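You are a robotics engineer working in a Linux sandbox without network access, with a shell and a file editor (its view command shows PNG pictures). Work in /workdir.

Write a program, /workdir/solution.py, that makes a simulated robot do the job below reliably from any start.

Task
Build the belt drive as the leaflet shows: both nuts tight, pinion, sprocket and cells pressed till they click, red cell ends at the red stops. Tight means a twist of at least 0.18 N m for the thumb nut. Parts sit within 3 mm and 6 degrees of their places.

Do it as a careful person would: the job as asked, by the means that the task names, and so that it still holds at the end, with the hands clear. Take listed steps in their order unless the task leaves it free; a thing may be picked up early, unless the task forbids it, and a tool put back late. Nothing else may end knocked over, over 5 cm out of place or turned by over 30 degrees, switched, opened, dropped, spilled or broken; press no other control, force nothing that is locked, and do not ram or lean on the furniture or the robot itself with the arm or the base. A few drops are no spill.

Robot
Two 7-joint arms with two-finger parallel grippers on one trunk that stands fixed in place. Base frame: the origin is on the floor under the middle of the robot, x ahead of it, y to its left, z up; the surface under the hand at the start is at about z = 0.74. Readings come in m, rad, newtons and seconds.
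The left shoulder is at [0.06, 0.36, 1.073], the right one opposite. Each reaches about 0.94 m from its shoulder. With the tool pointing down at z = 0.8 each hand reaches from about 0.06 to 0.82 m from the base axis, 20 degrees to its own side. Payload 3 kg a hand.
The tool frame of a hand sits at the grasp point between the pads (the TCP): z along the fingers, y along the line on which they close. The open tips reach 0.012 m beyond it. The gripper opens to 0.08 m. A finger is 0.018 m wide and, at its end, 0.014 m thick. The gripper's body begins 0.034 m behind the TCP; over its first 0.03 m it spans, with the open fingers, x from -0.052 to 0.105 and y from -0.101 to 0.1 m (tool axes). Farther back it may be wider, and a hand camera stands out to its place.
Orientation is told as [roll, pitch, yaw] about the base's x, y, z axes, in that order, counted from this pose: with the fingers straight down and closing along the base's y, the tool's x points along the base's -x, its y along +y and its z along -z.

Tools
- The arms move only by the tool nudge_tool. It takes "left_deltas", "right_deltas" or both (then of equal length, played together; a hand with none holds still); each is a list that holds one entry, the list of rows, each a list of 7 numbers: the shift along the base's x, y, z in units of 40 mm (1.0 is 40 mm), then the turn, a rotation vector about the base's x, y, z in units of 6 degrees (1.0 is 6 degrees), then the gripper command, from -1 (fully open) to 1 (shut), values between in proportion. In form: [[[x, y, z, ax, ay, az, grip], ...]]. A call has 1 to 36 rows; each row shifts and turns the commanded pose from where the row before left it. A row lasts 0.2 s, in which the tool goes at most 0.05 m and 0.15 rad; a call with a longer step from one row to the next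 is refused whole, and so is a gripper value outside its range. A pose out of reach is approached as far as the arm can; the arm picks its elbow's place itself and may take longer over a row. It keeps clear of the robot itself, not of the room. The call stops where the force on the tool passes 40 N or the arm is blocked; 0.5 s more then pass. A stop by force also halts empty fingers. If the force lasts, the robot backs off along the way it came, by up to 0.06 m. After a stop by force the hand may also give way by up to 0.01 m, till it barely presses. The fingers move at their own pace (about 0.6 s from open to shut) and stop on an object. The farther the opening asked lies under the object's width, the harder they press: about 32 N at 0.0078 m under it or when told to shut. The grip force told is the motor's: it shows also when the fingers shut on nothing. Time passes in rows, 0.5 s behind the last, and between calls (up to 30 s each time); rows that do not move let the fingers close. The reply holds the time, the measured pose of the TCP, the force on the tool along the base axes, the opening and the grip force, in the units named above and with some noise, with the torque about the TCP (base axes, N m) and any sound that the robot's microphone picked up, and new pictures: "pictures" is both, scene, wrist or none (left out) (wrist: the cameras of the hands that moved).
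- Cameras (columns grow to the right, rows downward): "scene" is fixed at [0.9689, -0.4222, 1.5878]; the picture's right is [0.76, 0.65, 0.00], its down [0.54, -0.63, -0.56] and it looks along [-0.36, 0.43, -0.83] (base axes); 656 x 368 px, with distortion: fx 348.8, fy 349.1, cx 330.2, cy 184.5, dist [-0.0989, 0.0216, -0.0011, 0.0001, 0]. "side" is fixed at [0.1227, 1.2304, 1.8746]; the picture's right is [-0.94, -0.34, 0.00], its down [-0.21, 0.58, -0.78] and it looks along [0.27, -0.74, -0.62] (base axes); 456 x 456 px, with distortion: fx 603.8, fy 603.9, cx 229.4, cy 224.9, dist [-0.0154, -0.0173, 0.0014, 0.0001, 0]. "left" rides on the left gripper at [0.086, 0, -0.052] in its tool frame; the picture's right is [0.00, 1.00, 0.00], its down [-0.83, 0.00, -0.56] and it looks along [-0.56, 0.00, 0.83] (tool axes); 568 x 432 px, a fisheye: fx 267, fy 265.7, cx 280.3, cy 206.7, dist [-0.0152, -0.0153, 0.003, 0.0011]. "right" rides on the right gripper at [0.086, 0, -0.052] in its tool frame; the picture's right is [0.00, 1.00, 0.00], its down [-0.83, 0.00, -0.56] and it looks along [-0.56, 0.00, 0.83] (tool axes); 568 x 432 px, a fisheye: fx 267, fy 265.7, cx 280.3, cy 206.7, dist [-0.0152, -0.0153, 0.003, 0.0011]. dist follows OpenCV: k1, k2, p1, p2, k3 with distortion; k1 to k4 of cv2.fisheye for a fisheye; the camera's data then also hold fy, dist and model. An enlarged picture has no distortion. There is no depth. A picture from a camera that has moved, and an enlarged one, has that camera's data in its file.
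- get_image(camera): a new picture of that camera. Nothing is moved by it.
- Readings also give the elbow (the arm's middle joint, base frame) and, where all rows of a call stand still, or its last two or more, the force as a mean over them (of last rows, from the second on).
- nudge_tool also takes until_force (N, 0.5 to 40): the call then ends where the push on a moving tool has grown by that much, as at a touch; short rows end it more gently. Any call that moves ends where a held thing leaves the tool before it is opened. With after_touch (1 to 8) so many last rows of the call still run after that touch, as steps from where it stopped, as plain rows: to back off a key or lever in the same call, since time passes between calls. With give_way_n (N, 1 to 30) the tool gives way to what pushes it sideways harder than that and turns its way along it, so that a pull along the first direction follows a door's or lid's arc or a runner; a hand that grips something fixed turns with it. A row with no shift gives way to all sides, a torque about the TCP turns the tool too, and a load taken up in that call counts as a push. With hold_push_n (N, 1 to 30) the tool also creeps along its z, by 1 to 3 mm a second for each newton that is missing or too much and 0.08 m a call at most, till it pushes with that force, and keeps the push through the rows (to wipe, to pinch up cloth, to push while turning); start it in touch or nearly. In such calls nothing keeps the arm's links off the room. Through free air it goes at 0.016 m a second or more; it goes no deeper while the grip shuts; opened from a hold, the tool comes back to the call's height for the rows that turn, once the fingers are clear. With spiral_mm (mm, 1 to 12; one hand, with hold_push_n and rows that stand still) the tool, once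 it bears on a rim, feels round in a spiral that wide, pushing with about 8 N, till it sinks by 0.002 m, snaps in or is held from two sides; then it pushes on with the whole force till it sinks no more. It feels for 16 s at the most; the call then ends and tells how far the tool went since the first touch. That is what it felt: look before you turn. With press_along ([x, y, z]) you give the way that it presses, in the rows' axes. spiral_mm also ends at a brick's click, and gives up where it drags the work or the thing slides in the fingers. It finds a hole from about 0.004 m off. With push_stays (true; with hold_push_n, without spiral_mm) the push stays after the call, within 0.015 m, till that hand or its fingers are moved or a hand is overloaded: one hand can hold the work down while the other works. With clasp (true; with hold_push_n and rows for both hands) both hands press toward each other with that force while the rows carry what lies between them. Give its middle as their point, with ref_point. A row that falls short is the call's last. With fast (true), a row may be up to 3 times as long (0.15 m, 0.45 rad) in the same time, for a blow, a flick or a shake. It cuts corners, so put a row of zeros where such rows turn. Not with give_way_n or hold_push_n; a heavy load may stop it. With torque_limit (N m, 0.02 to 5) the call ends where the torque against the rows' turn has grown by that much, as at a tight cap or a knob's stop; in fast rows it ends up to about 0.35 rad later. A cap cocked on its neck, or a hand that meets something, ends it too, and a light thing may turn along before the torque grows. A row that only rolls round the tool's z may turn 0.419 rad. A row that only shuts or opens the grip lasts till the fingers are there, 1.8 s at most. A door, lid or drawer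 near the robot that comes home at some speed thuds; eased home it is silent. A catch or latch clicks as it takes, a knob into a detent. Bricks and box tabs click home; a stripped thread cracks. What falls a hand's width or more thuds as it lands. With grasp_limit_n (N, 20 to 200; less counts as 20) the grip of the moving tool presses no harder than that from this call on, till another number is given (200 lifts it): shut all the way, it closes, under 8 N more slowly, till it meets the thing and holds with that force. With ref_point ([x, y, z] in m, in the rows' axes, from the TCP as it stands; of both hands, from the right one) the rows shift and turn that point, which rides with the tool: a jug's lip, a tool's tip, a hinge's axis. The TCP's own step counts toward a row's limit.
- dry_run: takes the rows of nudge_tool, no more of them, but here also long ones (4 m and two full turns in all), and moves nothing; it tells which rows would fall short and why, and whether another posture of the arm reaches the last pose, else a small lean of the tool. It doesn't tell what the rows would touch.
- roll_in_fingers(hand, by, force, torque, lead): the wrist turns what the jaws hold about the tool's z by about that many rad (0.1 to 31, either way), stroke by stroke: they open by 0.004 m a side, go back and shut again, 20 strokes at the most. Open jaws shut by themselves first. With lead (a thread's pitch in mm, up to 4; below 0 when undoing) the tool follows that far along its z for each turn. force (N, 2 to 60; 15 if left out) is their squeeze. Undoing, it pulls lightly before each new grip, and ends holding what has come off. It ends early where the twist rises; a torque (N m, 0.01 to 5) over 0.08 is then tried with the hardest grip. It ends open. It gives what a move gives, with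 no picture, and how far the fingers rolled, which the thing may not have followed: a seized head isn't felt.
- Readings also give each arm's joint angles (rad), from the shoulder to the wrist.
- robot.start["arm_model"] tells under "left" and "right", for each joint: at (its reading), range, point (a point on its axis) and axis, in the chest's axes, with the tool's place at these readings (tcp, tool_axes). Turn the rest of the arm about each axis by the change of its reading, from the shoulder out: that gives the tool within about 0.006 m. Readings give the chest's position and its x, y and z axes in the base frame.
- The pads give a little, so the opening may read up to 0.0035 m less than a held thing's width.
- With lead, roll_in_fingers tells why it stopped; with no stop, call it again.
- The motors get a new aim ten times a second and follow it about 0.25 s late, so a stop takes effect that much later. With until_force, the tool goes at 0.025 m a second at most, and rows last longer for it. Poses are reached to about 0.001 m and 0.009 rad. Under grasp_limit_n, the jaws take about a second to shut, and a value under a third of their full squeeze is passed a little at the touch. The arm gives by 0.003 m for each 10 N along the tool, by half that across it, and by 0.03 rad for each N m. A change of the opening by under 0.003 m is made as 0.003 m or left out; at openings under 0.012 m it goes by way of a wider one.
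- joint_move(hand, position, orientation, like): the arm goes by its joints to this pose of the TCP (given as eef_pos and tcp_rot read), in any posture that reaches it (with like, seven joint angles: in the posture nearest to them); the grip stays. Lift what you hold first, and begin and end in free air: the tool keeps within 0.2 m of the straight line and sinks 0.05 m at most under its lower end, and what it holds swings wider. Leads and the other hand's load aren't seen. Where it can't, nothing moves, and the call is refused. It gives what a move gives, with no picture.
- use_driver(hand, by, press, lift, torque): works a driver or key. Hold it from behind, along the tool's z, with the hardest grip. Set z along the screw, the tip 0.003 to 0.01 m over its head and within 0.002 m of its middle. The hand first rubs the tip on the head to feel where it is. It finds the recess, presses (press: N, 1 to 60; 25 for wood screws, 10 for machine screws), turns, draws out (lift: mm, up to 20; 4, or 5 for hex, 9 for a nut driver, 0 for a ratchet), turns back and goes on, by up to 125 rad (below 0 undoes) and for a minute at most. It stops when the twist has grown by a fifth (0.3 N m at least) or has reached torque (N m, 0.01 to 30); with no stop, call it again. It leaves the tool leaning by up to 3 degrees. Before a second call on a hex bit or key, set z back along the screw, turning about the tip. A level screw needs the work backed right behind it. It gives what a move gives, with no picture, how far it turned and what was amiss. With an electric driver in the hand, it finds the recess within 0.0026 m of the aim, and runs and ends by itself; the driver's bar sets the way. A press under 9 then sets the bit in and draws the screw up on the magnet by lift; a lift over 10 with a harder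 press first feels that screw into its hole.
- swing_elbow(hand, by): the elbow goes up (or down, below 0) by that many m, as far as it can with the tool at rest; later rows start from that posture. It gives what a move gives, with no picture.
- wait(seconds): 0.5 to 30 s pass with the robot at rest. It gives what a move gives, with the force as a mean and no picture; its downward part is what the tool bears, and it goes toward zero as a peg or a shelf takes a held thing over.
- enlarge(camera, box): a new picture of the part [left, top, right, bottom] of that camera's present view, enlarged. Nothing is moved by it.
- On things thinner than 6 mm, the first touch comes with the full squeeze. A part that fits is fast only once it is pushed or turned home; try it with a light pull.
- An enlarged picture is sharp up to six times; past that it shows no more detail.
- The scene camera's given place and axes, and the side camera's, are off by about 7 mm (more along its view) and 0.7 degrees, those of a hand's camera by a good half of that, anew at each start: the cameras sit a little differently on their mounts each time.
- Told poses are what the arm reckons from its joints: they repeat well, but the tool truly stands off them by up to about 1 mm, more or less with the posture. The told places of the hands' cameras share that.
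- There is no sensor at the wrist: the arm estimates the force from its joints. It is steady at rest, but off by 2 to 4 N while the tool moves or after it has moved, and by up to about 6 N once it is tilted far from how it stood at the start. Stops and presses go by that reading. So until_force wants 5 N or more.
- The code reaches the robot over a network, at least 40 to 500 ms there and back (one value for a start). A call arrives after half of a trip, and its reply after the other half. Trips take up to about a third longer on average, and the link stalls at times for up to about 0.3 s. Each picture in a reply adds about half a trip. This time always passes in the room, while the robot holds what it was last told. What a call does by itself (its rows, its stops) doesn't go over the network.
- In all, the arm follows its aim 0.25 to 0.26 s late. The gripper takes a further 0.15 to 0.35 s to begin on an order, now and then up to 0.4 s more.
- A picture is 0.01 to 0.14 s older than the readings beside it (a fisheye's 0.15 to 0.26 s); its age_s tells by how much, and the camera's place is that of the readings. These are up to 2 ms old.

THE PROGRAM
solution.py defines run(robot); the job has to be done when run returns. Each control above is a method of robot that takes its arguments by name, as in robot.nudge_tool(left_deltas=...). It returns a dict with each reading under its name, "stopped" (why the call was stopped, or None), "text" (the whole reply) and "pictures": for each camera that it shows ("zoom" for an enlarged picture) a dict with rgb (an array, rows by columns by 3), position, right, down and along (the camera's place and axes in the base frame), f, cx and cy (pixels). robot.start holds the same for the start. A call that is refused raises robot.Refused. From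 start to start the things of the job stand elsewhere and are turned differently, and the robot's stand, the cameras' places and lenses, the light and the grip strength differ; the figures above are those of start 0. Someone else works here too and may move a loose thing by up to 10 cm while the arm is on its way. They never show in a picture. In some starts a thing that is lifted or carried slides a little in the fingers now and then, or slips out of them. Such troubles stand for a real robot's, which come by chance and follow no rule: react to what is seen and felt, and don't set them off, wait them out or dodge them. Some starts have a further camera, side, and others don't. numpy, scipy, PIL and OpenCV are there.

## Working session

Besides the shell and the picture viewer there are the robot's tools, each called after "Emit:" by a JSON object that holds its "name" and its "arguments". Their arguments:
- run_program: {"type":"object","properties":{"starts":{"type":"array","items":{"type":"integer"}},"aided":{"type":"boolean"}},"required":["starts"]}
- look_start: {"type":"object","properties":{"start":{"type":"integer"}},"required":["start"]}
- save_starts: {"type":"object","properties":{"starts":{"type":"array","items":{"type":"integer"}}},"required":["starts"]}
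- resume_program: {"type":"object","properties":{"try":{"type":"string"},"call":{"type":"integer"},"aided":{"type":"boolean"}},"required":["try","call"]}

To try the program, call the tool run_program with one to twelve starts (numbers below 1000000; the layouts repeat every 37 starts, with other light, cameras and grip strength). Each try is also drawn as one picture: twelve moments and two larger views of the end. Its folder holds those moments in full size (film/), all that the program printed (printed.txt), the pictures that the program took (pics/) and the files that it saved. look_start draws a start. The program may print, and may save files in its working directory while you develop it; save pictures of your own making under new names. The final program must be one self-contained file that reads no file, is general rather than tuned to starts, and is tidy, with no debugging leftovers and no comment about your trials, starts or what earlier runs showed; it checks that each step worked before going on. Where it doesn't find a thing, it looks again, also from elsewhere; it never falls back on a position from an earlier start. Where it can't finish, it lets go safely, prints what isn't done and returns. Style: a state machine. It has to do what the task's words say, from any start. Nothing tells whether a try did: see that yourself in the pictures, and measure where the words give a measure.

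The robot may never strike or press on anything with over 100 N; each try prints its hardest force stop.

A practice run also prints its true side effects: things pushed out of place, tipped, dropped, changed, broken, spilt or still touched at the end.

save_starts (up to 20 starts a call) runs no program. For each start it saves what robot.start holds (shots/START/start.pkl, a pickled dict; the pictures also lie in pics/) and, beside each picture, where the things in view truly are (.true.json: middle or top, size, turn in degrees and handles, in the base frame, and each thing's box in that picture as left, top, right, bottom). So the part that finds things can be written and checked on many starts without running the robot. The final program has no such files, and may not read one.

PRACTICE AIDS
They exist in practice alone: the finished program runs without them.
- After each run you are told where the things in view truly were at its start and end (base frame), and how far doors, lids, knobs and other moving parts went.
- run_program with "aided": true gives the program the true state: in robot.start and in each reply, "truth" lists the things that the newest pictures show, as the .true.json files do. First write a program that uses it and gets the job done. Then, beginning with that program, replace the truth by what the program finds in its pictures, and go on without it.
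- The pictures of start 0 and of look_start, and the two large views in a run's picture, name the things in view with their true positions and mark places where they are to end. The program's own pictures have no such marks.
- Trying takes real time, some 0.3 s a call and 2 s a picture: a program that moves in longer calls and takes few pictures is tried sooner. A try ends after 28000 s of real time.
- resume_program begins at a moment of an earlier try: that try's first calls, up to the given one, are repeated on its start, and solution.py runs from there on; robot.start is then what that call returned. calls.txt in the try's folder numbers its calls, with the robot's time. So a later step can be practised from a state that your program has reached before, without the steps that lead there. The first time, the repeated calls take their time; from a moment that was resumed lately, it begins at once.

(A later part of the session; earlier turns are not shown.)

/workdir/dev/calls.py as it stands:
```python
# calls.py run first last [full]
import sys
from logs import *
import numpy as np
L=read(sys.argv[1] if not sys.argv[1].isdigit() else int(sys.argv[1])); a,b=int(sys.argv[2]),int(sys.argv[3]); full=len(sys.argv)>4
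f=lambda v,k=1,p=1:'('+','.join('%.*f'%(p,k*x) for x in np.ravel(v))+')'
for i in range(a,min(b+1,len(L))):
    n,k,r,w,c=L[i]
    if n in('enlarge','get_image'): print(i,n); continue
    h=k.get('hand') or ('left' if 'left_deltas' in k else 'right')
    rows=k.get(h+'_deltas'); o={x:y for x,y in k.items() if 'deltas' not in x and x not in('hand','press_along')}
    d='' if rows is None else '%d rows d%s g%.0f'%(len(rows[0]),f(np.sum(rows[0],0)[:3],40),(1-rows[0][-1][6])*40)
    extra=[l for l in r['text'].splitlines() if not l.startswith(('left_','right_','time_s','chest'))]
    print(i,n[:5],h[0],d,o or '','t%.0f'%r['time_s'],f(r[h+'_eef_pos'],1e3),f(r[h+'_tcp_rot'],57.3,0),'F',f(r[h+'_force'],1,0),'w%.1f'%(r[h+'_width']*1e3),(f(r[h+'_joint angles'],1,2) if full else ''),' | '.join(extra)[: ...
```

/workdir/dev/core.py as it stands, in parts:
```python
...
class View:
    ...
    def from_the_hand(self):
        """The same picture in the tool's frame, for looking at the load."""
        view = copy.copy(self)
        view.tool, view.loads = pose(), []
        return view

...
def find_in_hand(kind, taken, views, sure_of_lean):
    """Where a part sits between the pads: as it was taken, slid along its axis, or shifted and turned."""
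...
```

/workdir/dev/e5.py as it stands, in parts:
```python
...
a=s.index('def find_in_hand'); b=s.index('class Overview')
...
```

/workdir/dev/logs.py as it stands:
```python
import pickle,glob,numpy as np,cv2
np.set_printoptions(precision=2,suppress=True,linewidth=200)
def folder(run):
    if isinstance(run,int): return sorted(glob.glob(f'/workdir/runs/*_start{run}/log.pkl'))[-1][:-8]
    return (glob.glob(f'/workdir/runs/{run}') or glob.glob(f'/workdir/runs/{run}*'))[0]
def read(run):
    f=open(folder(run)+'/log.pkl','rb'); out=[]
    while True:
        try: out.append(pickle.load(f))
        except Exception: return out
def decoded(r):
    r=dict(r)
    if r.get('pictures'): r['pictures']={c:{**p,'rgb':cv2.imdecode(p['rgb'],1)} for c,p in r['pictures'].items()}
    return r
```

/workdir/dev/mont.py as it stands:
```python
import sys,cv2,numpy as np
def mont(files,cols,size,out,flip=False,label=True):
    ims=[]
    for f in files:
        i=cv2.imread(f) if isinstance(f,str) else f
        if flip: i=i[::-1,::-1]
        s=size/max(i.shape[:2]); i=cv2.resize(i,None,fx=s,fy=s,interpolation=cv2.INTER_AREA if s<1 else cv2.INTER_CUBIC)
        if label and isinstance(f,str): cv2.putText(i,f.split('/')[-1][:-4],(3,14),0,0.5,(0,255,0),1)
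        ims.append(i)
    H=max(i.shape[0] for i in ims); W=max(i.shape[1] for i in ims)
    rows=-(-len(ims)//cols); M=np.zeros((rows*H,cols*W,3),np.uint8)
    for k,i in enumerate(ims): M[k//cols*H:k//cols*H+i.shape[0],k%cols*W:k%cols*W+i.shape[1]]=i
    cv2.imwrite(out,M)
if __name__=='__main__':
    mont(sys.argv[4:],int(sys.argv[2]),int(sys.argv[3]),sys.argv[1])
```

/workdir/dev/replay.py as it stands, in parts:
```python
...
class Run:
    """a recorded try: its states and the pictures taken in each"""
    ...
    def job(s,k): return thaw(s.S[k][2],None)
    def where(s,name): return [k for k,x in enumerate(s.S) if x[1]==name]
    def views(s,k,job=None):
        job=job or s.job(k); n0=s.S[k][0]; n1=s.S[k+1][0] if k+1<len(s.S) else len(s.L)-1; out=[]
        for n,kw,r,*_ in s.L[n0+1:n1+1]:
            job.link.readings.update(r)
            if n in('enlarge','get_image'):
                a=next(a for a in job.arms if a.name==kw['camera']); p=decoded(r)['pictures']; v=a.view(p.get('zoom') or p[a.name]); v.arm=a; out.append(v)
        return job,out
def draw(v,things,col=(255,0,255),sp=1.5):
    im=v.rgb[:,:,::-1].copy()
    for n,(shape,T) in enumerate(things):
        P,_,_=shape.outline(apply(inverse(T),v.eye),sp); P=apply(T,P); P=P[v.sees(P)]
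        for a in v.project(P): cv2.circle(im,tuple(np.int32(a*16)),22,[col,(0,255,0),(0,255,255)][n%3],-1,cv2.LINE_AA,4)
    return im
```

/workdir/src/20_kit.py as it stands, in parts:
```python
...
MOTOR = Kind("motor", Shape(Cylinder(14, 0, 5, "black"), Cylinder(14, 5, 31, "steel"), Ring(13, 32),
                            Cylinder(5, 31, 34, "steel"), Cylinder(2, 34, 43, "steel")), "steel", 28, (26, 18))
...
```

```bash
cd /workdir/dev; python3 calls.py 029_start261 340 358 | grep -v -E "enlarge|wait" | cut -c1-125; echo; python3 calls.py 029_start262 1107 1126 | cut -c1-125;  grep -n "" ../runs/029_start262/spy.txt | sed -n '450,470p' | cut -c1-130; cat > t_m261.py <<'E'
from replay import *
R=Run('029_start261'); k=[k for k in R.where('aim') if R.S[k][0]==343][0]; job,vs=R.views(k); a=job.arm
s=find_in_hand(MOTOR,job.taken,vs[1::2],job.was_level); print(s.score,D_(MOTOR.shape,s.pose,job.taken))
cv2.imwrite('/tmp/a.png',np.hstack([cv2.resize(draw(v.from_the_hand(),[(MOTOR.shape,s.pose),(MOTOR.shape,job.taken)]),(450,450)) for v in vs[1::2]]))
E
python3 t_m261.py
```

```text
340 nudge l 1 rows d(-0.5,0.5,0.3) g36  t671 (453.1,93.9,793.6) (-0,-0,-91) F (-1,1,-2) w35.7  left joints allow a turn about
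341 nudge l 9 rows d(0.4,-0.2,-20.6) g36 {'until_force': 7} t673 (453.6,93.6,773.3) (0,-0,-92) F (-1,-1,-1) w35.7  left joint
342 nudge l 1 rows d(0.0,0.0,0.0) g0  t674 (453.7,93.7,773.3) (0,-0,-92) F (-1,-1,-1) w26.6  left joints allow a turn about t
343 nudge l 5 rows d(0.0,0.0,12.0) g0 {'until_force': 7} t676 (453.2,94.0,784.9) (0,-0,-92) F (-2,0,-4) w26.2  left joints al
344 nudge l 14 rows d(175.7,-42.5,41.4) g0  t680 (628.9,51.3,826.5) (0,-0,-90) F (-2,-1,-2) w26.2  left joints allow a turn a
349 nudge l 5 rows d(55.0,0.1,-14.5) g0  t684 (683.5,51.6,811.9) (-0,0,-90) F (-2,-0,-3) w26.2  left joints allow a turn abou
354 nudge l 26 rows d(-105.4,101.8,-36.0) g0  t692 (580.1,153.6,786.1) (0,-1,23) F (-8,3,22) w26.6  left joints allow a turn 
355 nudge l 2 rows d(-2.0,-0.3,-10.1) g0  t693 (580.2,153.3,783.8) (0,-1,23) F (-3,-1,-2) w27.0  left joints allow a turn abo
356 nudge l 5 rows d(0.0,0.0,10.0) g0 {'until_force': 7} t695 (581.5,153.0,794.8) (0,-1,22) F (-0,-0,-3) w27.0  left joints a
357 nudge l 3 rows d(-3.4,0.3,-18.8) g0  t696 (578.5,153.3,780.2) (0,-1,22) F (-4,-0,7) w27.0  left joints allow a turn about
358 nudge l 1 rows d(-0.4,-0.0,-4.2) g0  t697 (578.8,153.1,780.2) (0,-1,22) F (-6,1,16) w27.0  left joints allow a turn about

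1107 nudge l 1 rows d(0.0,0.0,0.0) g33  t2260 (641.9,-12.6,842.6) (0,0,-90) F (-1,0,-0) w33.1  left joints allow a turn about
1108 nudge l 21 rows d(-15.2,-0.6,-44.9) g33  t2265 (626.7,-12.9,798.0) (0,-30,-0) F (-0,-1,0) w33.1  left joints allow a tur
1109 nudge l 8 rows d(10.0,-0.4,-17.9) g33 {'until_force': 7} t2267 (636.4,-13.7,781.9) (-0,-30,-0) F (-1,-2,1) w33.1  left j
1110 nudge l 1 rows d(0.0,0.0,0.0) g0  t2268 (635.6,-13.3,781.4) (-0,-30,-0) F (-1,-2,2) w23.0  left joints allow a turn abou
1111 nudge l 5 rows d(0.0,0.0,12.0) g0 {'until_force': 7} t2270 (636.3,-12.9,793.7) (-0,-30,-0) F (-1,-1,-0) w23.0  left join
1112 nudge l 34 rows d(-68.2,169.8,-20.7) g0  t2279 (572.6,147.3,842.0) (-15,57,140) F (-1,-2,-0) w23.0  left hand out of rea
1113 nudge l 4 rows d(-4.5,9.6,-69.0) g0  t2280 (572.6,147.3,840.7) (-15,56,140) F (-1,-2,0) w23.0  left hand out of reach, a
1114 nudge l 4 rows d(-4.5,9.6,-67.7) g0  t2280 (572.8,147.4,839.6) (-15,57,141) F (-1,-2,0) w23.0  left hand out of reach, a
1115 nudge l 4 rows d(-4.7,9.5,-66.6) g0  t2281 (572.9,147.1,838.7) (-14,56,141) F (-0,-1,0) w23.0  left hand out of reach, a
1116 nudge l 10 rows d(0.0,0.0,152.3) g0  t2284 (572.4,147.2,990.8) (-14,56,141) F (-2,-2,-1) w23.0  left joints allow a turn
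1117 nudge l 1 rows d(0.0,0.0,0.2) g0  t2285 (572.6,147.2,990.6) (-14,56,141) F (-2,-2,-1) w23.0  left joints allow a turn ab
1118 nudge l 1 rows d(0.0,0.0,0.4) g0  t2286 (572.6,147.1,991.3) (-14,56,141) F (-2,-2,-2) w23.0  left joints allow a turn ab
1119 nudge l 1 rows d(0.0,0.0,0.0) g0  t2287 (572.6,147.2,991.3) (-14,56,141) F (-2,-2,-2) w23.0  left joints allow a turn ab
1120 joint l  {'position': [0.5726, 0.1472, 0.9913], 'orientation': [0.0, 0.0, 0.0], 'like': [0.0, 0.3, 0.0, 1.8, 0.0, 1.1, 0
1121 nudge l 15 rows d(-18.8,115.6,-169.0) g0  t2292 (568.8,148.8,847.5) (-2,58,154) F (-2,-1,-0) w0.0  left hand out of reac
1122 nudge l 4 rows d(-0.7,8.1,-74.5) g0  t2293 (568.3,148.3,846.5) (-2,58,154) F (-2,-1,-0) w0.0  left hand out of reach, ap
1123 nudge l 4 rows d(-0.2,8.6,-73.5) g0  t2294 (568.3,148.3,845.4) (-2,58,154) F (-2,-0,-1) w0.0  left hand out of reach, ap
1124 nudge l 4 rows d(-0.2,8.6,-72.4) g0  t2295 (568.4,148.3,844.4) (-2,58,154) F (-2,-0,0) w0.0  left hand out of reach, app
1125 nudge l 1 rows d(0.0,0.0,0.0) g33  t2296 (568.3,148.3,844.4) (-2,58,154) F (-2,-0,-0) w32.9  left joints allow a turn ab
1126 nudge l 5 rows d(-15.5,6.9,10.5) g33  t2298 (553.1,155.7,854.6) (-2,58,154) F (-1,-1,-0) w32.9  left joints allow a turn
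450:[1124] recover t2295
451:[1126] search_for_part t2298
452:[1126] look_near_by t2298
453:      straighten left (-0.0,0.3,-0.1,1.9,0.0,1.0,-0.1)
454:      missing ['white gear', 'thumb nut']
455:[1134] choose_part t2315
456:[1134] search_for_part t2315
457:[1134] search_for_part t2315
458:[1134] look_all_over t2315
459:      missing ['white gear', 'thumb nut']
460:[1163] choose_part t2370
461:[1163] search_for_part t2370
462:[1163] look_on_top t2370
463:      on top: missing ['white gear']
464:[1177] choose_part t2414
465:      no plan
466:[1177] inspect t2414
467:      seen thumb nut 0.40 at (11.1,-5.6,45.0) tilt 90.0 moved (2.2,-0.5,-7.8)
468:The thumb nut is no longer where it was.
469:[1183] search_for_part t2429
470:[1183] look_all_over t2429
0.2953803107333637 (0.0,0.3,-12.4) rot(0.5,0.3,-0.0)
```

View /tmp/a.png

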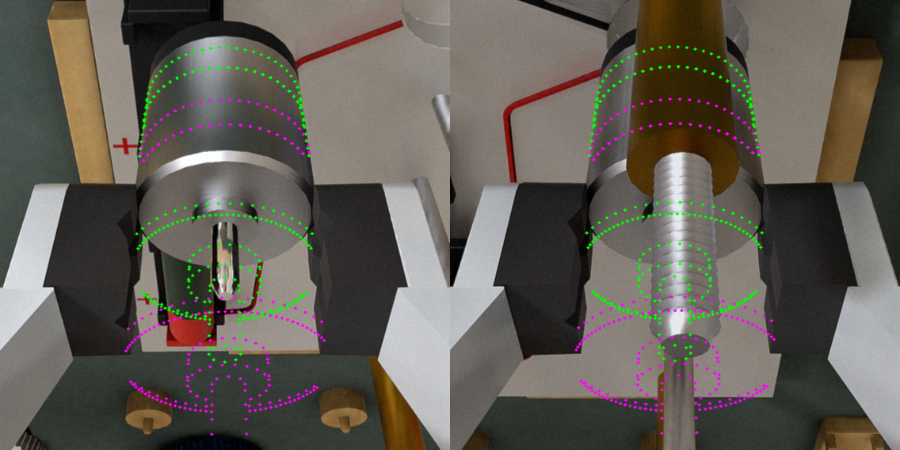

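```bash
cd /workdir/dev; cat t_inhand3.py; cat mk_inhand.py | head -40; ls -la /tmp/*.pkl 2>/dev/null; grep -h "in hand" ../runs/029_*/spy.txt | awk '{print $3}' | sort -n | awk '{a[NR]=$1} END {print NR, a[1],a[2],a[3],a[5],a[10],a[20],a[int(NR/2)]}'; grep -H "in hand" ../runs/029_*/spy.txt | awk '$4<0.56' | cut -c 9-120
```

```text
from t_inhand import *
import multiprocessing as mp
if __name__=='__main__':
    fn=sys.argv[1]
    if len(sys.argv)<3:
        with mp.Pool(2) as p: res=p.map(one,[(i,fn,(0,1.3)) for i in range(len(D))],chunksize=4)
        pickle.dump(dict(enumerate(res)),open(f'/tmp/inhand_{fn}_.pkl','wb'))
    res=pickle.load(open(f'/tmp/inhand_{fn}_.pkl','rb')); rows={}; big=[]
    for i,c in enumerate(D):
        if not c['truth'] or '185' in c['run']: continue
        kind=KIT[c['kind']]; m=kind.shape.middle; t=apply(inverse(c['tool']),1e3*np.array(c['truth']['centre']))
        e=t-apply(c['exp'],m); r=[t-apply(o[0],m) for o in res[i]]; a=[angle_between(o[0][:3,2],c['exp'][:3,2])/DEG for o in res[i]]
        if np.linalg.norm(e)>3: print(i,kind.name,'slid',F_(e),'err',F_(r[0]),F_(r[1]),'ang %.0f %.0f'%tuple(a))
        else:
            rows.setdefault(kind.name,[]).append(np.r_[r[0],r[1],a])
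            if max(np.linalg.norm(r,axis=1))>3.2 or (max(a)>4 and c['level']): big.append('%d %s %s %s a%.0f/%.0f'%(i,kind.name,F_(r[0]),F_(r[1]),*a))
    for k,v in rows.items(): v=np.array(v); print('%-12s'%k,'bias',F_(v.mean(0)[:3]),'sd',F_(v.std(0)[:3]),'noisy sd',F_(v.std(0)[3:6]),'ang>3:',(v[:,6:]>3).sum(0))
    print(len(big),'big'); print('\n'.join(big[:25])); print('time',np.mean([r[0][2] for r in res.values()]))
from replay import *
import pickle,os
NAMES={'motor':'can motor','pinion':'motor pinion','bridge':'gear bridge','sprocket':'chain sprocket'}
out=[]
for d in sorted(glob.glob('/workdir/runs/02[3-7]_*')):
    try: R=Run(os.path.basename(d))
    except Exception as e: print(d,e); continue
    for k in R.where('aim'):
        n0=R.S[k][0]; n1=R.S[k+1][0] if k+1<len(R.S) else len(R.L)-1
        idx=[i for i in range(n0+1,n1+1) if R.L[i][0]=='enlarge']
        if len(idx)!=4: continue
        try: job=R.job(k)
        except Exception as e: print('thaw',e); break
        arm=job.arm; load=arm.load; vs=[]
        for i in range(n0+1,idx[3]+1):
            job.link.readings.update(R.L[i][2])
            if i in(idx[1],idx[3]): vs.append((R.L[i][2]['pictures']['zoom'],arm.opening))
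        T=arm.pose; P=apply(T@load.pose,load.shape.middle)
        tr=[t for t in R.L[idx[3]][2].get('truth',[]) if t['name']==NAMES.get(load.kind.name,load.kind.name)]
        tr=min(tr,key=lambda t:np.linalg.norm(1e3*np.array(t['centre'])-P)) if tr else None
        out.append(dict(run=R.name,n=n0,kind=KIT.index(load.kind),exp=load.pose.copy(),taken=inverse(job.plan.grasp.tool),level=job.was_level,cam=(arm.camera.mount,arm.camera.board_colour),views=vs,tool=T,truth=tr))
pickle.dump(out,open('/tmp/inhand.pkl','wb')); print(len(out),out[5]['truth'])
-rw-r--r-- 1 agent agent      1604 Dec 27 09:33 /tmp/P.pkl
-rw-r--r-- 1 agent agent   2455544 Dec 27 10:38 /tmp/S.pkl
-rw-r--r-- 1 agent agent      3020 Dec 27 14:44 /tmp/bench_0.pkl
-rw-r--r-- 1 agent agent      3020 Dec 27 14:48 /tmp/bench_1.pkl
-rw-r--r-- 1 agent agent      3020 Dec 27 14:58 /tmp/bench_10.pkl
-rw-r--r-- 1 agent agent      3020 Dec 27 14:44 /tmp/bench_11.pkl
-rw-r--r-- 1 agent agent      3020 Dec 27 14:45 /tmp/bench_12.pkl
-rw-r--r-- 1 agent agent      3020 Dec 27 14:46 /tmp/bench_13.pkl
-rw-r--r-- 1 agent agent      3020 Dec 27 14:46 /tmp/bench_14.pkl
-rw-r--r-- 1 agent agent      3020 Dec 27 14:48 /tmp/bench_16.pkl
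-rw-r--r-- 1 agent agent      3020 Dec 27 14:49 /tmp/bench_17.pkl
-rw-r--r-- 1 agent agent      3020 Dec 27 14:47 /tmp/bench_18.pkl
-rw-r--r-- 1 agent agent      3020 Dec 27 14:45 /tmp/bench_19.pkl
-rw-r--r-- 1 agent agent      3020 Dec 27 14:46 /tmp/bench_2.pkl
-rw-r--r-- 1 agent agent      3020 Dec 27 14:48 /tmp/bench_20.pkl
-rw-r--r-- 1 agent agent      3020 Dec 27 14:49 /tmp/bench_21.pkl
-rw-r--r-- 1 agent agent      3020 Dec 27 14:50 /tmp/bench_22.pkl
-rw-r--r-- 1 agent agent      3020 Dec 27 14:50 /tmp/bench_24.pkl
-rw-r--r-- 1 agent agent      3020 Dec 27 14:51 /tmp/bench_25.pkl
-rw-r--r-- 1 agent agent      3020 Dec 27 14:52 /tmp/bench_26.pkl
-rw-r--r-- 1 agent agent      3020 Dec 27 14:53 /tmp/bench_27.pkl
-rw-r--r-- 1 agent agent      3020 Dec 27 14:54 /tmp/bench_29.pkl
-rw-r--r-- 1 agent agent      3020 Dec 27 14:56 /tmp/bench_3.pkl
-rw-r--r-- 1 agent agent      3020 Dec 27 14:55 /tmp/bench_31.pkl
-rw-r--r-- 1 agent agent      3020 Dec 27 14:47 /tmp/bench_32.pkl
-rw-r--r-- 1 agent agent      3020 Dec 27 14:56 /tmp/bench_33.pkl
-rw-r--r-- 1 agent agent      3020 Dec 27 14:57 /tmp/bench_34.pkl
-rw-r--r-- 1 agent agent      3020 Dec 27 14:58 /tmp/bench_36.pkl
-rw-r--r-- 1 agent agent      3020 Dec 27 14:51 /tmp/bench_4.pkl
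-rw-r--r-- 1 agent agent      3020 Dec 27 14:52 /tmp/bench_5.pkl
-rw-r--r-- 1 agent agent      3020 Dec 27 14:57 /tmp/bench_6.pkl
-rw-r--r-- 1 agent agent      3020 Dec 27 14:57 /tmp/bench_7.pkl
-rw-r--r-- 1 agent agent      3020 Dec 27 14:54 /tmp/bench_8.pkl
-rw-r--r-- 1 agent agent      3020 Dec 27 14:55 /tmp/bench_9.pkl
-rw-r--r-- 1 agent agent      3472 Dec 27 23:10 /tmp/fr_028_start234.pkl
-rw-r--r-- 1 agent agent      3472 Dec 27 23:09 /tmp/fr_028_start253.pkl
-rw-r--r-- 1 agent agent      3472 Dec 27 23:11 /tmp/fr_028_start255.pkl
-rw-r--r-- 1 agent agent      5953 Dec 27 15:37 /tmp/furn0.pkl
-rw-r--r-- 1 agent agent      5953 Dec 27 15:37 /tmp/furn1.pkl
-rw-r--r-- 1 agent agent 118889709 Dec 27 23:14 /tmp/inhand.pkl
-rw-r--r-- 1 agent agent    185387 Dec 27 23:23 /tmp/inhand_new_.pkl
-rw-r--r-- 1 agent agent    185387 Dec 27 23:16 /tmp/inhand_old_.pkl
-rw-r--r-- 1 agent agent      3023 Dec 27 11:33 /tmp/surv0.pkl
-rw-r--r-- 1 agent agent      6825 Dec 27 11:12 /tmp/surv15.pkl
-rw-r--r-- 1 agent agent      7305 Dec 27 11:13 /tmp/surv17.pkl
-rw-r--r-- 1 agent agent      6826 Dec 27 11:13 /tmp/surv23.pkl
-rw-r--r-- 1 agent agent      7545 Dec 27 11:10 /tmp/surv24.pkl
-rw-r--r-- 1 agent agent      6825 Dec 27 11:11 /tmp/surv28.pkl
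-rw-r--r-- 1 agent agent      6586 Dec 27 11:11 /tmp/surv29.pkl
-rw-r--r-- 1 agent agent      7306 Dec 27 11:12 /tmp/surv30.pkl
-rw-r--r-- 1 agent agent      6825 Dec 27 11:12 /tmp/surv35.pkl
-rw-r--r-- 1 agent agent      8505 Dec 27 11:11 /tmp/surv5.pkl
-rw-r--r-- 1 agent agent      7546 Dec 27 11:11 /tmp/surv9.pkl
137 0.24 0.30 0.30 0.37 0.47 0.51 0.75
029_start259/spy.txt:      in hand 0.49 (-0.5,0.0,-0.6) rot(0.5,-0.6,-0.0)
029_start259/spy.txt:      in hand 0.41 (1.0,-0.0,1.2) rot(0.1,0.8,0.0)
029_start261/spy.txt:      in hand 0.30 (0.1,0.3,-12.3) rot(0.5,0.4,-0.0)
029_start261/spy.txt:      in hand 0.49 (-0.1,0.1,-0.1) rot(-0.1,-0.4,-0.0)
029_start261/spy.txt:      in hand 0.47 (-0.3,0.1,-0.4) rot(-0.1,0.3,-0.0)
029_start261/spy.txt:      in hand 0.51 (0.5,-0.0,0.6) rot(0.1,2.5,0.0)
029_start261/spy.txt:      in hand 0.38 (0.2,-2.2,2.6) rot(0.0,2.5,-0.1)
029_start262/spy.txt:      in hand 0.50 (-0.3,-0.1,-0.4) rot(0.0,-0.8,-0.0)
029_start263/spy.txt:      in hand 0.48 (-0.3,-0.2,-0.4) rot(-0.2,-1.0,0.0)
029_start263/spy.txt:      in hand 0.30 (0.2,-0.0,0.2) rot(-0.0,-0.2,0.0)
029_start263/spy.txt:      in hand 0.47 (-0.2,-0.1,-0.2) rot(0.1,0.1,-0.0)
029_start264/spy.txt:      in hand 0.54 (0.1,-0.2,0.1) rot(0.0,2.8,-0.0)
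029_start265/spy.txt:      in hand 0.51 (-0.4,0.0,-0.5) rot(0.2,-0.4,-0.0)
029_start265/spy.txt:      in hand 0.42 (-0.2,0.0,-0.2) rot(-0.0,0.2,0.0)
029_start266/spy.txt:      in hand 0.54 (-0.3,-0.1,-0.4) rot(0.2,-0.4,-0.0)
029_start266/spy.txt:      in hand 0.24 (-0.1,-0.1,-0.0) rot(-0.0,-0.1,0.0)
029_start266/spy.txt:      in hand 0.51 (0.2,0.3,6.7) rot(-0.1,1.3,0.0)
029_start267/spy.txt:      in hand 0.48 (-0.2,-0.1,-0.2) rot(0.2,-0.8,-0.0)
029_start267/spy.txt:      in hand 0.36 (-8.1,0.4,17.8) rot(-0.0,10.7,0.2)
029_start267/spy.txt:      in hand 0.42 (0.9,0.9,15.6) rot(0.9,12.3,-0.1)
029_start268/spy.txt:      in hand 0.48 (-0.4,-0.0,-0.6) rot(0.2,-0.5,-0.0)
029_start269/spy.txt:      in hand 0.50 (-0.3,0.1,-0.3) rot(-0.1,-0.8,-0.0)
029_start270/spy.txt:      in hand 0.37 (0.1,0.1,0.2) rot(0.0,-0.1,-0.0)
029_start270/spy.txt:      in hand 0.50 (-0.3,0.4,-0.5) rot(-0.0,0.8,0.0)
```

```bash
cd /workdir; ls; ls dev src; wc -l src/*; cat dev/mk.sh; cat dev/build.py
```

```text
dev
pics
runs
shots
solution.py
src
start0
dev:
__pycache__
bench.py
benches.pkl
build.py
calls.py
collect.py
core.py
data.py
dbg.py
dbg2.py
e1.py
e10.py
e2.py
e3.py
e4.py
e5.py
e6.py
e7.py
e8.py
e9.py
ed.py
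exp1.py
final_a.py
final_b.py
fr.py
full.py
inhand_new.py
kin.py
logs.py
meas.py
mk.sh
mk_inhand.py
mont.py
ortho.py
parts_meas.py
plate_meas.py
pm.py
rec.py
refurnish.py
replay.py
resurvey.py
smoke.py
surv.py
t157.py
t_21.py
t_21b.py
t_21c.py
t_21d.py
t_253.py
t_255.py
t_all.py
t_brute.py
t_cal.py
t_cal2.py
t_cal3.py
t_cal4.py
t_cand.py
t_cases.py
t_cast.py
t_col.py
t_d.py
t_f.py
t_f2.py
t_fix.py
t_i.py
t_inhand.py
t_inhand2.py
t_inhand3.py
t_inv.py
t_inv2.py
t_inv3.py
t_leaf.py
t_leaf2.py
t_lift.py
t_look.py
t_m261.py
t_map.py
t_motor.py
t_moved.py
t_odds.py
t_plan.py
t_prof.py
t_push.py
t_search.py
t_sh.py
t_slips.py
t_tight.py
t_top.py
t_w2.py
t_w3.py
t_w4.py
t_w5.py
t_white.py
t_x.py
truth.py
v_cr.py
xl.py

src:
00_head.py
10_geometry.py
20_kit.py
30_camera.py
40_fit.py
45_search.py
50_arm.py
53_relief.py
55_bench.py
60_plan.py
65_pilot.py
70_job.py
    20 src/00_head.py
   185 src/10_geometry.py
   214 src/20_kit.py
   175 src/30_camera.py
    91 src/40_fit.py
   170 src/45_search.py
   219 src/50_arm.py
    53 src/53_relief.py
   259 src/55_bench.py
   343 src/60_plan.py
   119 src/65_pilot.py
   447 src/70_job.py
  2295 total
#!/bin/bash
# mk.sh [python line appended]
cd /workdir && python3 dev/build.py && cat dev/core.py dev/rec.py > solution.py && echo "$1" >> solution.py && cat dev/core.py dev/rec.py > dev/full.py && python3 -c "import solution" && echo built
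import glob,sys
out=sys.argv[1] if len(sys.argv)>1 else '/workdir/dev/core.py'
open(out,'w').write(''.join(open(f).read() for f in sorted(glob.glob('/workdir/src/[0-9]*.py'))).rstrip()+'\n')
```

```bash
cd /workdir; cat src/00_head.py src/10_geometry.py src/20_kit.py
```

```text
"""Builds the belt drive of the leaflet with a two-armed robot.

The hand cameras are calibrated on the drive plate, and every part is found by fitting
its known shape to the pictures.  A state machine then takes the leaflet's steps in
order: find a part, plan a grasp, pick it up, measure it in the hand, fit it, press or
tighten it, and check the result.  Lengths are in millimetres, angles in radians.
"""
import contextlib
import copy
import functools
import itertools
import math
import re
from dataclasses import dataclass, replace

import cv2
import numpy as np
from scipy import ndimage
from scipy.spatial.transform import Rotation

# --------------------------------------------------------------------------- geometry

DEG = math.pi / 180
X, Y, Z = np.eye(3)


def unit(v):
    return v / np.maximum(np.linalg.norm(v, axis=-1, keepdims=True), 1e-12)


def turn(vector):
    """The rotation matrix of a rotation vector."""
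    return cv2.Rodrigues(np.asarray(vector, float))[0]


def rotation_vector(matrix):
    return Rotation.from_matrix(matrix).as_rotvec()


def angle_between(a, b):
    return math.atan2(np.linalg.norm(np.cross(a, b)), np.dot(a, b))


def swing(a, b):
    """The smallest rotation that takes direction a to direction b."""
    axis = np.cross(a, b)
    if np.linalg.norm(axis) < 1e-9:
        axis = np.cross(a, X if abs(a[0]) < 0.9 else Y)
    return turn(unit(axis) * angle_between(a, b))


def pose(position=(0, 0, 0), rotation=np.eye(3)):
    matrix = np.eye(4)
    matrix[:3, :3], matrix[:3, 3] = rotation, position
    return matrix


def inverse(matrix):
    return pose(-matrix[:3, 3] @ matrix[:3, :3], matrix[:3, :3].T)


def shifted(matrix, shift):
    return pose(matrix[:3, 3] + shift, matrix[:3, :3])


def turned_about(point, rotation):
    return pose(point - rotation @ point, rotation)


def apply(matrix, points):
    return np.asarray(points, float) @ matrix[:3, :3].T + matrix[:3, 3]


def segment(start, end, spacing):
    """Points along a straight edge, and its direction at each."""
    start, span = np.asarray(start, float), np.subtract(end, start)
    count = max(1, round(np.linalg.norm(span) / spacing))
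    points = start + np.outer((np.arange(count) + 0.5) / count, span)
    return points, np.tile(unit(span), (count, 1))


def circle(centre, radius, spacing):
    """Points round a level circle, and its direction at each."""
    angles = np.linspace(0, math.tau, max(8, round(math.tau * radius / spacing)), endpoint=False)
    outward = np.c_[np.cos(angles), np.sin(angles), 0 * angles]
    return np.add(centre, radius * outward), outward[:, [1, 0, 2]] * (-1, 1, 0)


def ticks(low, high, spacing):
    return np.linspace(low, high, math.ceil((high - low) / spacing) + 1)


@dataclass(frozen=True)
class Cylinder:
    """An upright cylinder; teeth reach that far to either side of its radius."""
    radius: float
    bottom: float
    top: float
    colour: str
    x: float = 0
    y: float = 0
    teeth: float = 0

    def edges(self, eye, spacing):
        towards = eye[:2] - (self.x, self.y)
        bearing = math.atan2(towards[1], towards[0])
        spread = math.acos(min(1, self.radius / max(np.linalg.norm(towards), 1e-6)))
        for angle in (bearing - spread, bearing + spread):
            x, y = self.x + self.radius * math.cos(angle), self.y + self.radius * math.sin(angle)
            yield segment((x, y, self.bottom), (x, y, self.top), spacing)
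        for z in (self.bottom, self.top):
            yield circle((self.x, self.y, z), self.radius, spacing)

    def entry(self, eye, rays, slack):
        """How far along each ray the solid, shrunk by slack, begins (inf if missed)."""
        offset = eye[:2] - (self.x, self.y)
        a = rays[:, 0] ** 2 + rays[:, 1] ** 2 + 1e-12
        b = rays[:, :2] @ offset
        square = b * b - a * (offset @ offset - (self.radius - slack) ** 2)
        root = np.sqrt(np.maximum(square, 0))
        caps = np.subtract((self.bottom + slack, self.top - slack), eye[2]) / (rays[:, 2:] + 1e-12)
        near = np.maximum((-b - root) / a, caps.min(1))
        far = np.minimum((-b + root) / a, caps.max(1))
        return np.where((square > 0) & (far > near) & (far > 0), near, np.inf)

    def surface(self, spacing):
        radius = self.radius + self.teeth
        rings = [(radius, z) for z in ticks(self.bottom, self.top, 2 * spacing)]
        rings += [(r, z) for r in np.arange(radius - 2 * spacing, 0, -2 * spacing) for z in (self.bottom, self.top)]
        return np.vstack([circle((self.x, self.y, z), r, spacing)[0] for r, z in rings])


@dataclass(frozen=True)
class Box:
    x: tuple
    y: tuple
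    z: tuple
    colour: str
    teeth: float = 0

    @property
    def bounds(self):
        return np.sort([self.x, self.y, self.z], axis=1).T.astype(float)

    @property
    def corners(self):
        return np.array(list(itertools.product(self.x, self.y, self.z)), float)

    def edges(self, eye, spacing):
        corners = self.corners
        for index, bit in itertools.product(range(8), (1, 2, 4)):
            if not index & bit:
                yield segment(corners[index], corners[index | bit], spacing)

    def entry(self, eye, rays, slack):
        low, high = self.bounds
        first, second = (low + slack - eye) / (rays + 1e-12), (high - slack - eye) / (rays + 1e-12)
        near, far = np.minimum(first, second).max(1), np.maximum(first, second).min(1)
        return np.where((far > near) & (far > 0), near, np.inf)

    def surface(self, spacing):
        low, high = self.bounds
        grid = np.stack(np.meshgrid(*(ticks(a, b, spacing) for a, b in zip(low, high))), -1).reshape(-1, 3)
        return grid[((grid == low) | (grid == high)).any(1)]


@dataclass(frozen=True)
class Ring:
    """A circular edge on a face, such as the mouth of a bore."""
    radius: float
    z: float
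    x: float = 0
    y: float = 0
    teeth: float = 0

    def edges(self, eye, spacing):
        yield circle((self.x, self.y, self.z), self.radius, spacing / 2)


class Shape:
    """Solids and marks in a frame of their own."""

    def __init__(self, *members):
        self.members = members
        self.solids = [member for member in members if not isinstance(member, Ring)]
        self.points = np.vstack([solid.surface(3 if isinstance(solid, Cylinder) else 4) for solid in self.solids])
        self.middle = (self.points.min(0) + self.points.max(0)) / 2
        self.reach = np.linalg.norm(self.points - self.middle, axis=1).max()

    def entries(self, eye, points, slack=0.0):
        """For each solid, the share of the way from the eye to each point at which it is met."""
        return np.array([solid.entry(eye, points - eye, slack) for solid in self.solids])

    def hides(self, eye, points, slack=0.15):
        return self.entries(eye, points, slack).min(0) < 1

    def outline(self, eye, spacing):
        """The edges seen from the eye: points, their directions, and the size of their teeth."""
        runs = [(points, tangents, np.full(len(points), float(member.teeth)))
                for member in self.members for points, tangents in member.edges(eye, spacing)]
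        points, tangents, teeth = (np.concatenate(column) for column in zip(*runs))
        seen = ~self.hides(eye, points)
        return points[seen], tangents[seen], teeth[seen]


# ----------------------------------------------------------------------------- the kit
# The plate's frame has its origin in the middle of the plate's top face, with the cell
# holders toward -x and the red stops toward -y.  A part's axis is its z.

ROW_X, WELL_Y, POST_Y = 26, 58, 88
SHAFT_Y = {"white": 26, "yellow": -6, "blue": -42}
BUSH_LENGTH = {"white": 26, "yellow": 34, "blue": 42}
HOLDER_X, HOLDER_Y = -40, 38
SHAFT_TOP, POST_TOP, STUD_TOP = 65, 56, 74
BOARD_Z, TABLE_Z = -12, -21
BOARD_X, BOARD_Y = (-123, 167), (-340, 340)
SIGNS = list(itertools.product((-1, 1), repeat=2))


def holder(x, y):
    yield Box((x - 11, x + 11), (y - 29, y + 29), (0, 2.7), "black")
    yield Box((x - 8, x + 8), (y - 29, y - 25.7), (2.7, 15), "red")
    yield Box((x - 8, x + 8), (y + 25.7, y + 29), (2.7, 15), "black")
    for a, b in SIGNS:
        yield Box((x + a * 7.6, x + a * 10.7), (y + b * 17.4, y + b * 22.7), (2.7, 11.3), "black")


def cradle(x, y):
    yield Box((x - 11, x + 11), (y - 22, y + 22), (BOARD_Z, -6), "wood")
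    for a, b in SIGNS:
        yield Box((x + a * 7.7, x + a * 11), (y + b * 16, y + b * 22), (-6, -1), "wood")


def peg(x, y):
    yield Cylinder(10, BOARD_Z, -4, "wood", x, y)
    yield Cylinder(2.2, -4, 1.5, "wood", x, y)


PLATE = Shape(
    Box((-60, 60), (-102, 102), (BOARD_Z, 0), "white"), Ring(14.7, 0, ROW_X, WELL_Y),
    *(Cylinder(2.5, 0, SHAFT_TOP - 1, "steel", ROW_X, y) for y in SHAFT_Y.values()),
    *(Cylinder(6, 0, POST_TOP, "brass", ROW_X, y) for y in (POST_Y, -POST_Y)),
    *(Cylinder(3, POST_TOP, STUD_TOP, "steel", ROW_X, y) for y in (POST_Y, -POST_Y)),
    *holder(HOLDER_X, HOLDER_Y), *holder(HOLDER_X, -HOLDER_Y))
BOARD = Shape(Box(BOARD_X, BOARD_Y, (TABLE_Z, BOARD_Z), "board"))
FITTINGS = [
    Shape(*(Box((a * 60.5, a * 71), (-50, 50), (BOARD_Z, -4), "wood") for a in (-1, 1)),
          *(Box((-28, 28), (b * 102.5, b * 113), (BOARD_Z, -4), "wood") for b in (-1, 1))),
    Shape(*(Box((104, 140), (y - 4, y + 4), (BOARD_Z, -2), "wood") for y in (-65, 65))),
    *(Shape(*peg(x, y)) for x in (-63, 22) for y in (-170, -255)),
    *(Shape(*cradle(97, y)) for y in (-170, -255)),
    *(Shape(Cylinder(2, BOARD_Z, -2, "wood", 2, y)) for y in (165, 225, 285)),
    *(Shape(Cylinder(2.6, BOARD_Z, -2, "wood", 72, y)) for y in (165, 225)),
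    Shape(Cylinder(4, BOARD_Z, -4, "wood", -63, 225))]
LEAFLET = Shape(Box((0, 6), (-210, 210), (0, 297), "white"))
LEAFLET_Z, LEAFLET_LEAN = TABLE_Z + 4.7, 30 * DEG
BASKET = Shape(Box((-132, 132), (-107, 107), (0, 80), "white"), Box((-112, 112), (-127, 127), (0, 80), "white"),
               *(Cylinder(20, 0, 80, "white", a * 112, b * 107) for a, b in SIGNS))
BASKET_RIM = Shape(*(Box((a * 128.5, a * 131.5), (-100, 100), (79.5, 80), "white") for a in (-1, 1)),
                   *(Box((-105, 105), (b * 123.5, b * 126.5), (79.5, 80), "white") for b in (-1, 1)))


@dataclass(frozen=True, eq=False)
class Kind:
    """A kind of part.

    The pads take it across its axis, where it is `width` wide, at one of `heights`, the first
    for choice.  `disc` is the height of a wider portion below that.
    """
    name: str
    shape: Shape
    colour: str
    width: float
    heights: tuple
    disc: float = 0
    reversible: bool = False

    @property
    def length(self):
        return self.shape.points[:, 2].max()

    @property
    def pale(self):
        return self.colour in ("white", "steel")

    @property
    def faint(self):
        """Whether it is pale and has no teeth to show it on the white plate."""
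        return self.pale and not self.disc

    def badge(self):
        """The portion of the part that has its main colour."""
        return Shape(*(solid for solid in self.shape.solids if solid.colour == self.colour))

    def may_cover(self, area):
        """Whether a patch of its colour, seen from above, is about the right size."""
        face = np.prod(np.sort(np.ptp(self.badge.points, axis=0))[1:])
        return 0.15 * face < area < 3 * face + 900


def bored(radius, length, *solids):
    return Shape(*solids, Ring(radius, 0), Ring(radius, length))


def bush(colour):
    length = BUSH_LENGTH[colour]
    return Kind(f"{colour} bush", bored(2.85, length, Cylinder(6, 0, length, colour)), colour,
                12, (length - 8, length / 2), reversible=True)


def gear(colour):
    shape = bored(2.85, 16, Cylinder(23.9, 0, 6, colour, teeth=1.1), Cylinder(7.9, 6, 16, colour, teeth=1.1))
    return Kind(f"{colour} gear", shape, colour, 15, (12.5,), disc=6)


CELL = Kind("cell", Shape(Cylinder(7, 0, 34, "green"), Cylinder(7, 34, 50, "red")), "red", 14, (25, 15, 35))
MOTOR = Kind("motor", Shape(Cylinder(14, 0, 5, "black"), Cylinder(14, 5, 31, "steel"), Ring(13, 32),
                            Cylinder(5, 31, 34, "steel"), Cylinder(2, 34, 43, "steel")), "steel", 28, (26, 18))
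PINION = Kind("pinion", bored(2.35, 10, Cylinder(7.9, 0, 10, "brass", teeth=1.1)), "brass", 15, (6.5,),
              reversible=True)
BUSHES = {colour: bush(colour) for colour in SHAFT_Y}
GEARS = {"white": gear("white"), "yellow": gear("yellow"),
         "blue": Kind("blue gear", Shape(Cylinder(27.9, 0, 6, "blue", teeth=1.1), Cylinder(7, 6, 24, "blue"),
                                         Cylinder(4, 24, 34, "steel"), Ring(2.85, 0)), "blue", 14, (17,), disc=6)}
BRIDGE = Kind("bridge", Shape(Box((-13, 13), (-99, 99), (0, 5), "red"), *(
    Ring(radius, z, 0, y) for z in (0, 5)
    for radius, y in ((3.3, POST_Y), (3.3, -POST_Y), (2.9, SHAFT_Y["white"]), (2.9, SHAFT_Y["yellow"]),
                      (7.5, SHAFT_Y["blue"])))), "red", 26, (0.5,))
NUT = Kind("thumb nut", bored(3.35, 15, Cylinder(7, 0, 5, "brass"), Cylinder(12.7, 5, 15, "brass", teeth=0.3)),
           "brass", 25, (11,))
SPROCKET = Kind("sprocket", bored(4.35, 15, Cylinder(18.2, 0, 5, "black", teeth=1.8), Cylinder(10, 5, 15, "black")),
                "black", 20, (11.5,), disc=5)
HEADED = [*GEARS.values(), NUT, SPROCKET]  # These may come to rest upside down.


@dataclass(eq=False)
class Thing:
    shape: Shape
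    pose: np.ndarray

    @property
    def middle(self):
        return apply(self.pose, self.shape.middle)

    @property
    def points(self):
        return apply(self.pose, self.shape.points)


@dataclass(eq=False)
class Part(Thing):
    kind: Kind
    fitted: bool = False


@dataclass(frozen=True, eq=False)
class Step:
    """A step of the leaflet.

    `seat` is the part's place in the plate's frame.  Counted from there upward, it meets what
    guides it at `guide`, comes to rest at `rest` before it is pressed or screwed home, and may
    be let go at up to `drop`.  The fingers may lean from its axis by up to `lean` degrees.
    """
    title: str
    kind: Kind
    seat: np.ndarray
    guide: float
    rest: float = 0
    drop: float = 0
    lean: float = 0
    carrier: Kind = None

    @property
    def clicks(self):
        return self.kind in (CELL, PINION, SPROCKET)


def in_row(y, z):
    return pose((ROW_X, y, z))


STEPS = [
    *(Step(f"press the {which} cell in", CELL, pose((HOLDER_X, y + 25, 10), turn(X * 90 * DEG)), 12, rest=5, lean=180)
      for which, y in (("first", -HOLDER_Y), ("second", HOLDER_Y))),
    Step("set the motor in its well", MOTOR, in_row(WELL_Y, -9), 9, drop=2, lean=20),
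    Step("press the pinion on", PINION, in_row(WELL_Y, 25), 10, rest=1, lean=20, carrier=MOTOR),
    *(Step(f"put the {colour} bush on", BUSHES[colour], in_row(y, 0), SHAFT_TOP, drop=44, lean=60)
      for colour, y in SHAFT_Y.items()),
    *(Step(f"put the {colour} gear on", GEARS[colour], in_row(y, BUSH_LENGTH[colour]), SHAFT_TOP - BUSH_LENGTH[colour],
           drop=6, lean=30) for colour, y in SHAFT_Y.items()),
    Step("put the bridge on", BRIDGE, in_row(0, POST_TOP), STUD_TOP - POST_TOP + 2, drop=2, lean=50),
    *(Step(f"tighten the {which} nut", NUT, in_row(y, POST_TOP + 5), STUD_TOP - POST_TOP - 5, rest=6)
      for which, y in (("first", POST_Y), ("second", -POST_Y))),
    Step("press the sprocket on", SPROCKET, in_row(SHAFT_Y["blue"], 66), 10, rest=1, lean=20, carrier=GEARS["blue"]),
]


PAD_CENTRE = 7


def fingers(opening):
    half = opening / 2
    return [Box((-breadth, breadth), (side * half, side * (half + thickness)), z, "grey") for side in (-1, 1)
            for breadth, thickness, z in ((9, 14, (-8, 12)), (10, 20, (-18, -8)), (10.5, 27, (-34, -18)))]


# The gripper in its tool frame: body, motor box, camera, its bracket, and the wrist.
HAND_BODY = [Box((-21, 21), (-101, 101), (-100, -34), "grey"), Box((-52, -20), (-16, 16), (-85, -46), "grey"),
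             Box((66, 106), (-14, 14), (-75, -34), "grey"), Box((20, 80), (-14, 14), (-100, -58), "grey"),
             Cylinder(55, -250, -95, "grey")]


def hand_shape(opening):
    """What the hand camera sees of its own gripper, at an opening in whole millimetres."""
    return Shape(*fingers(opening), HAND_BODY[0])
```

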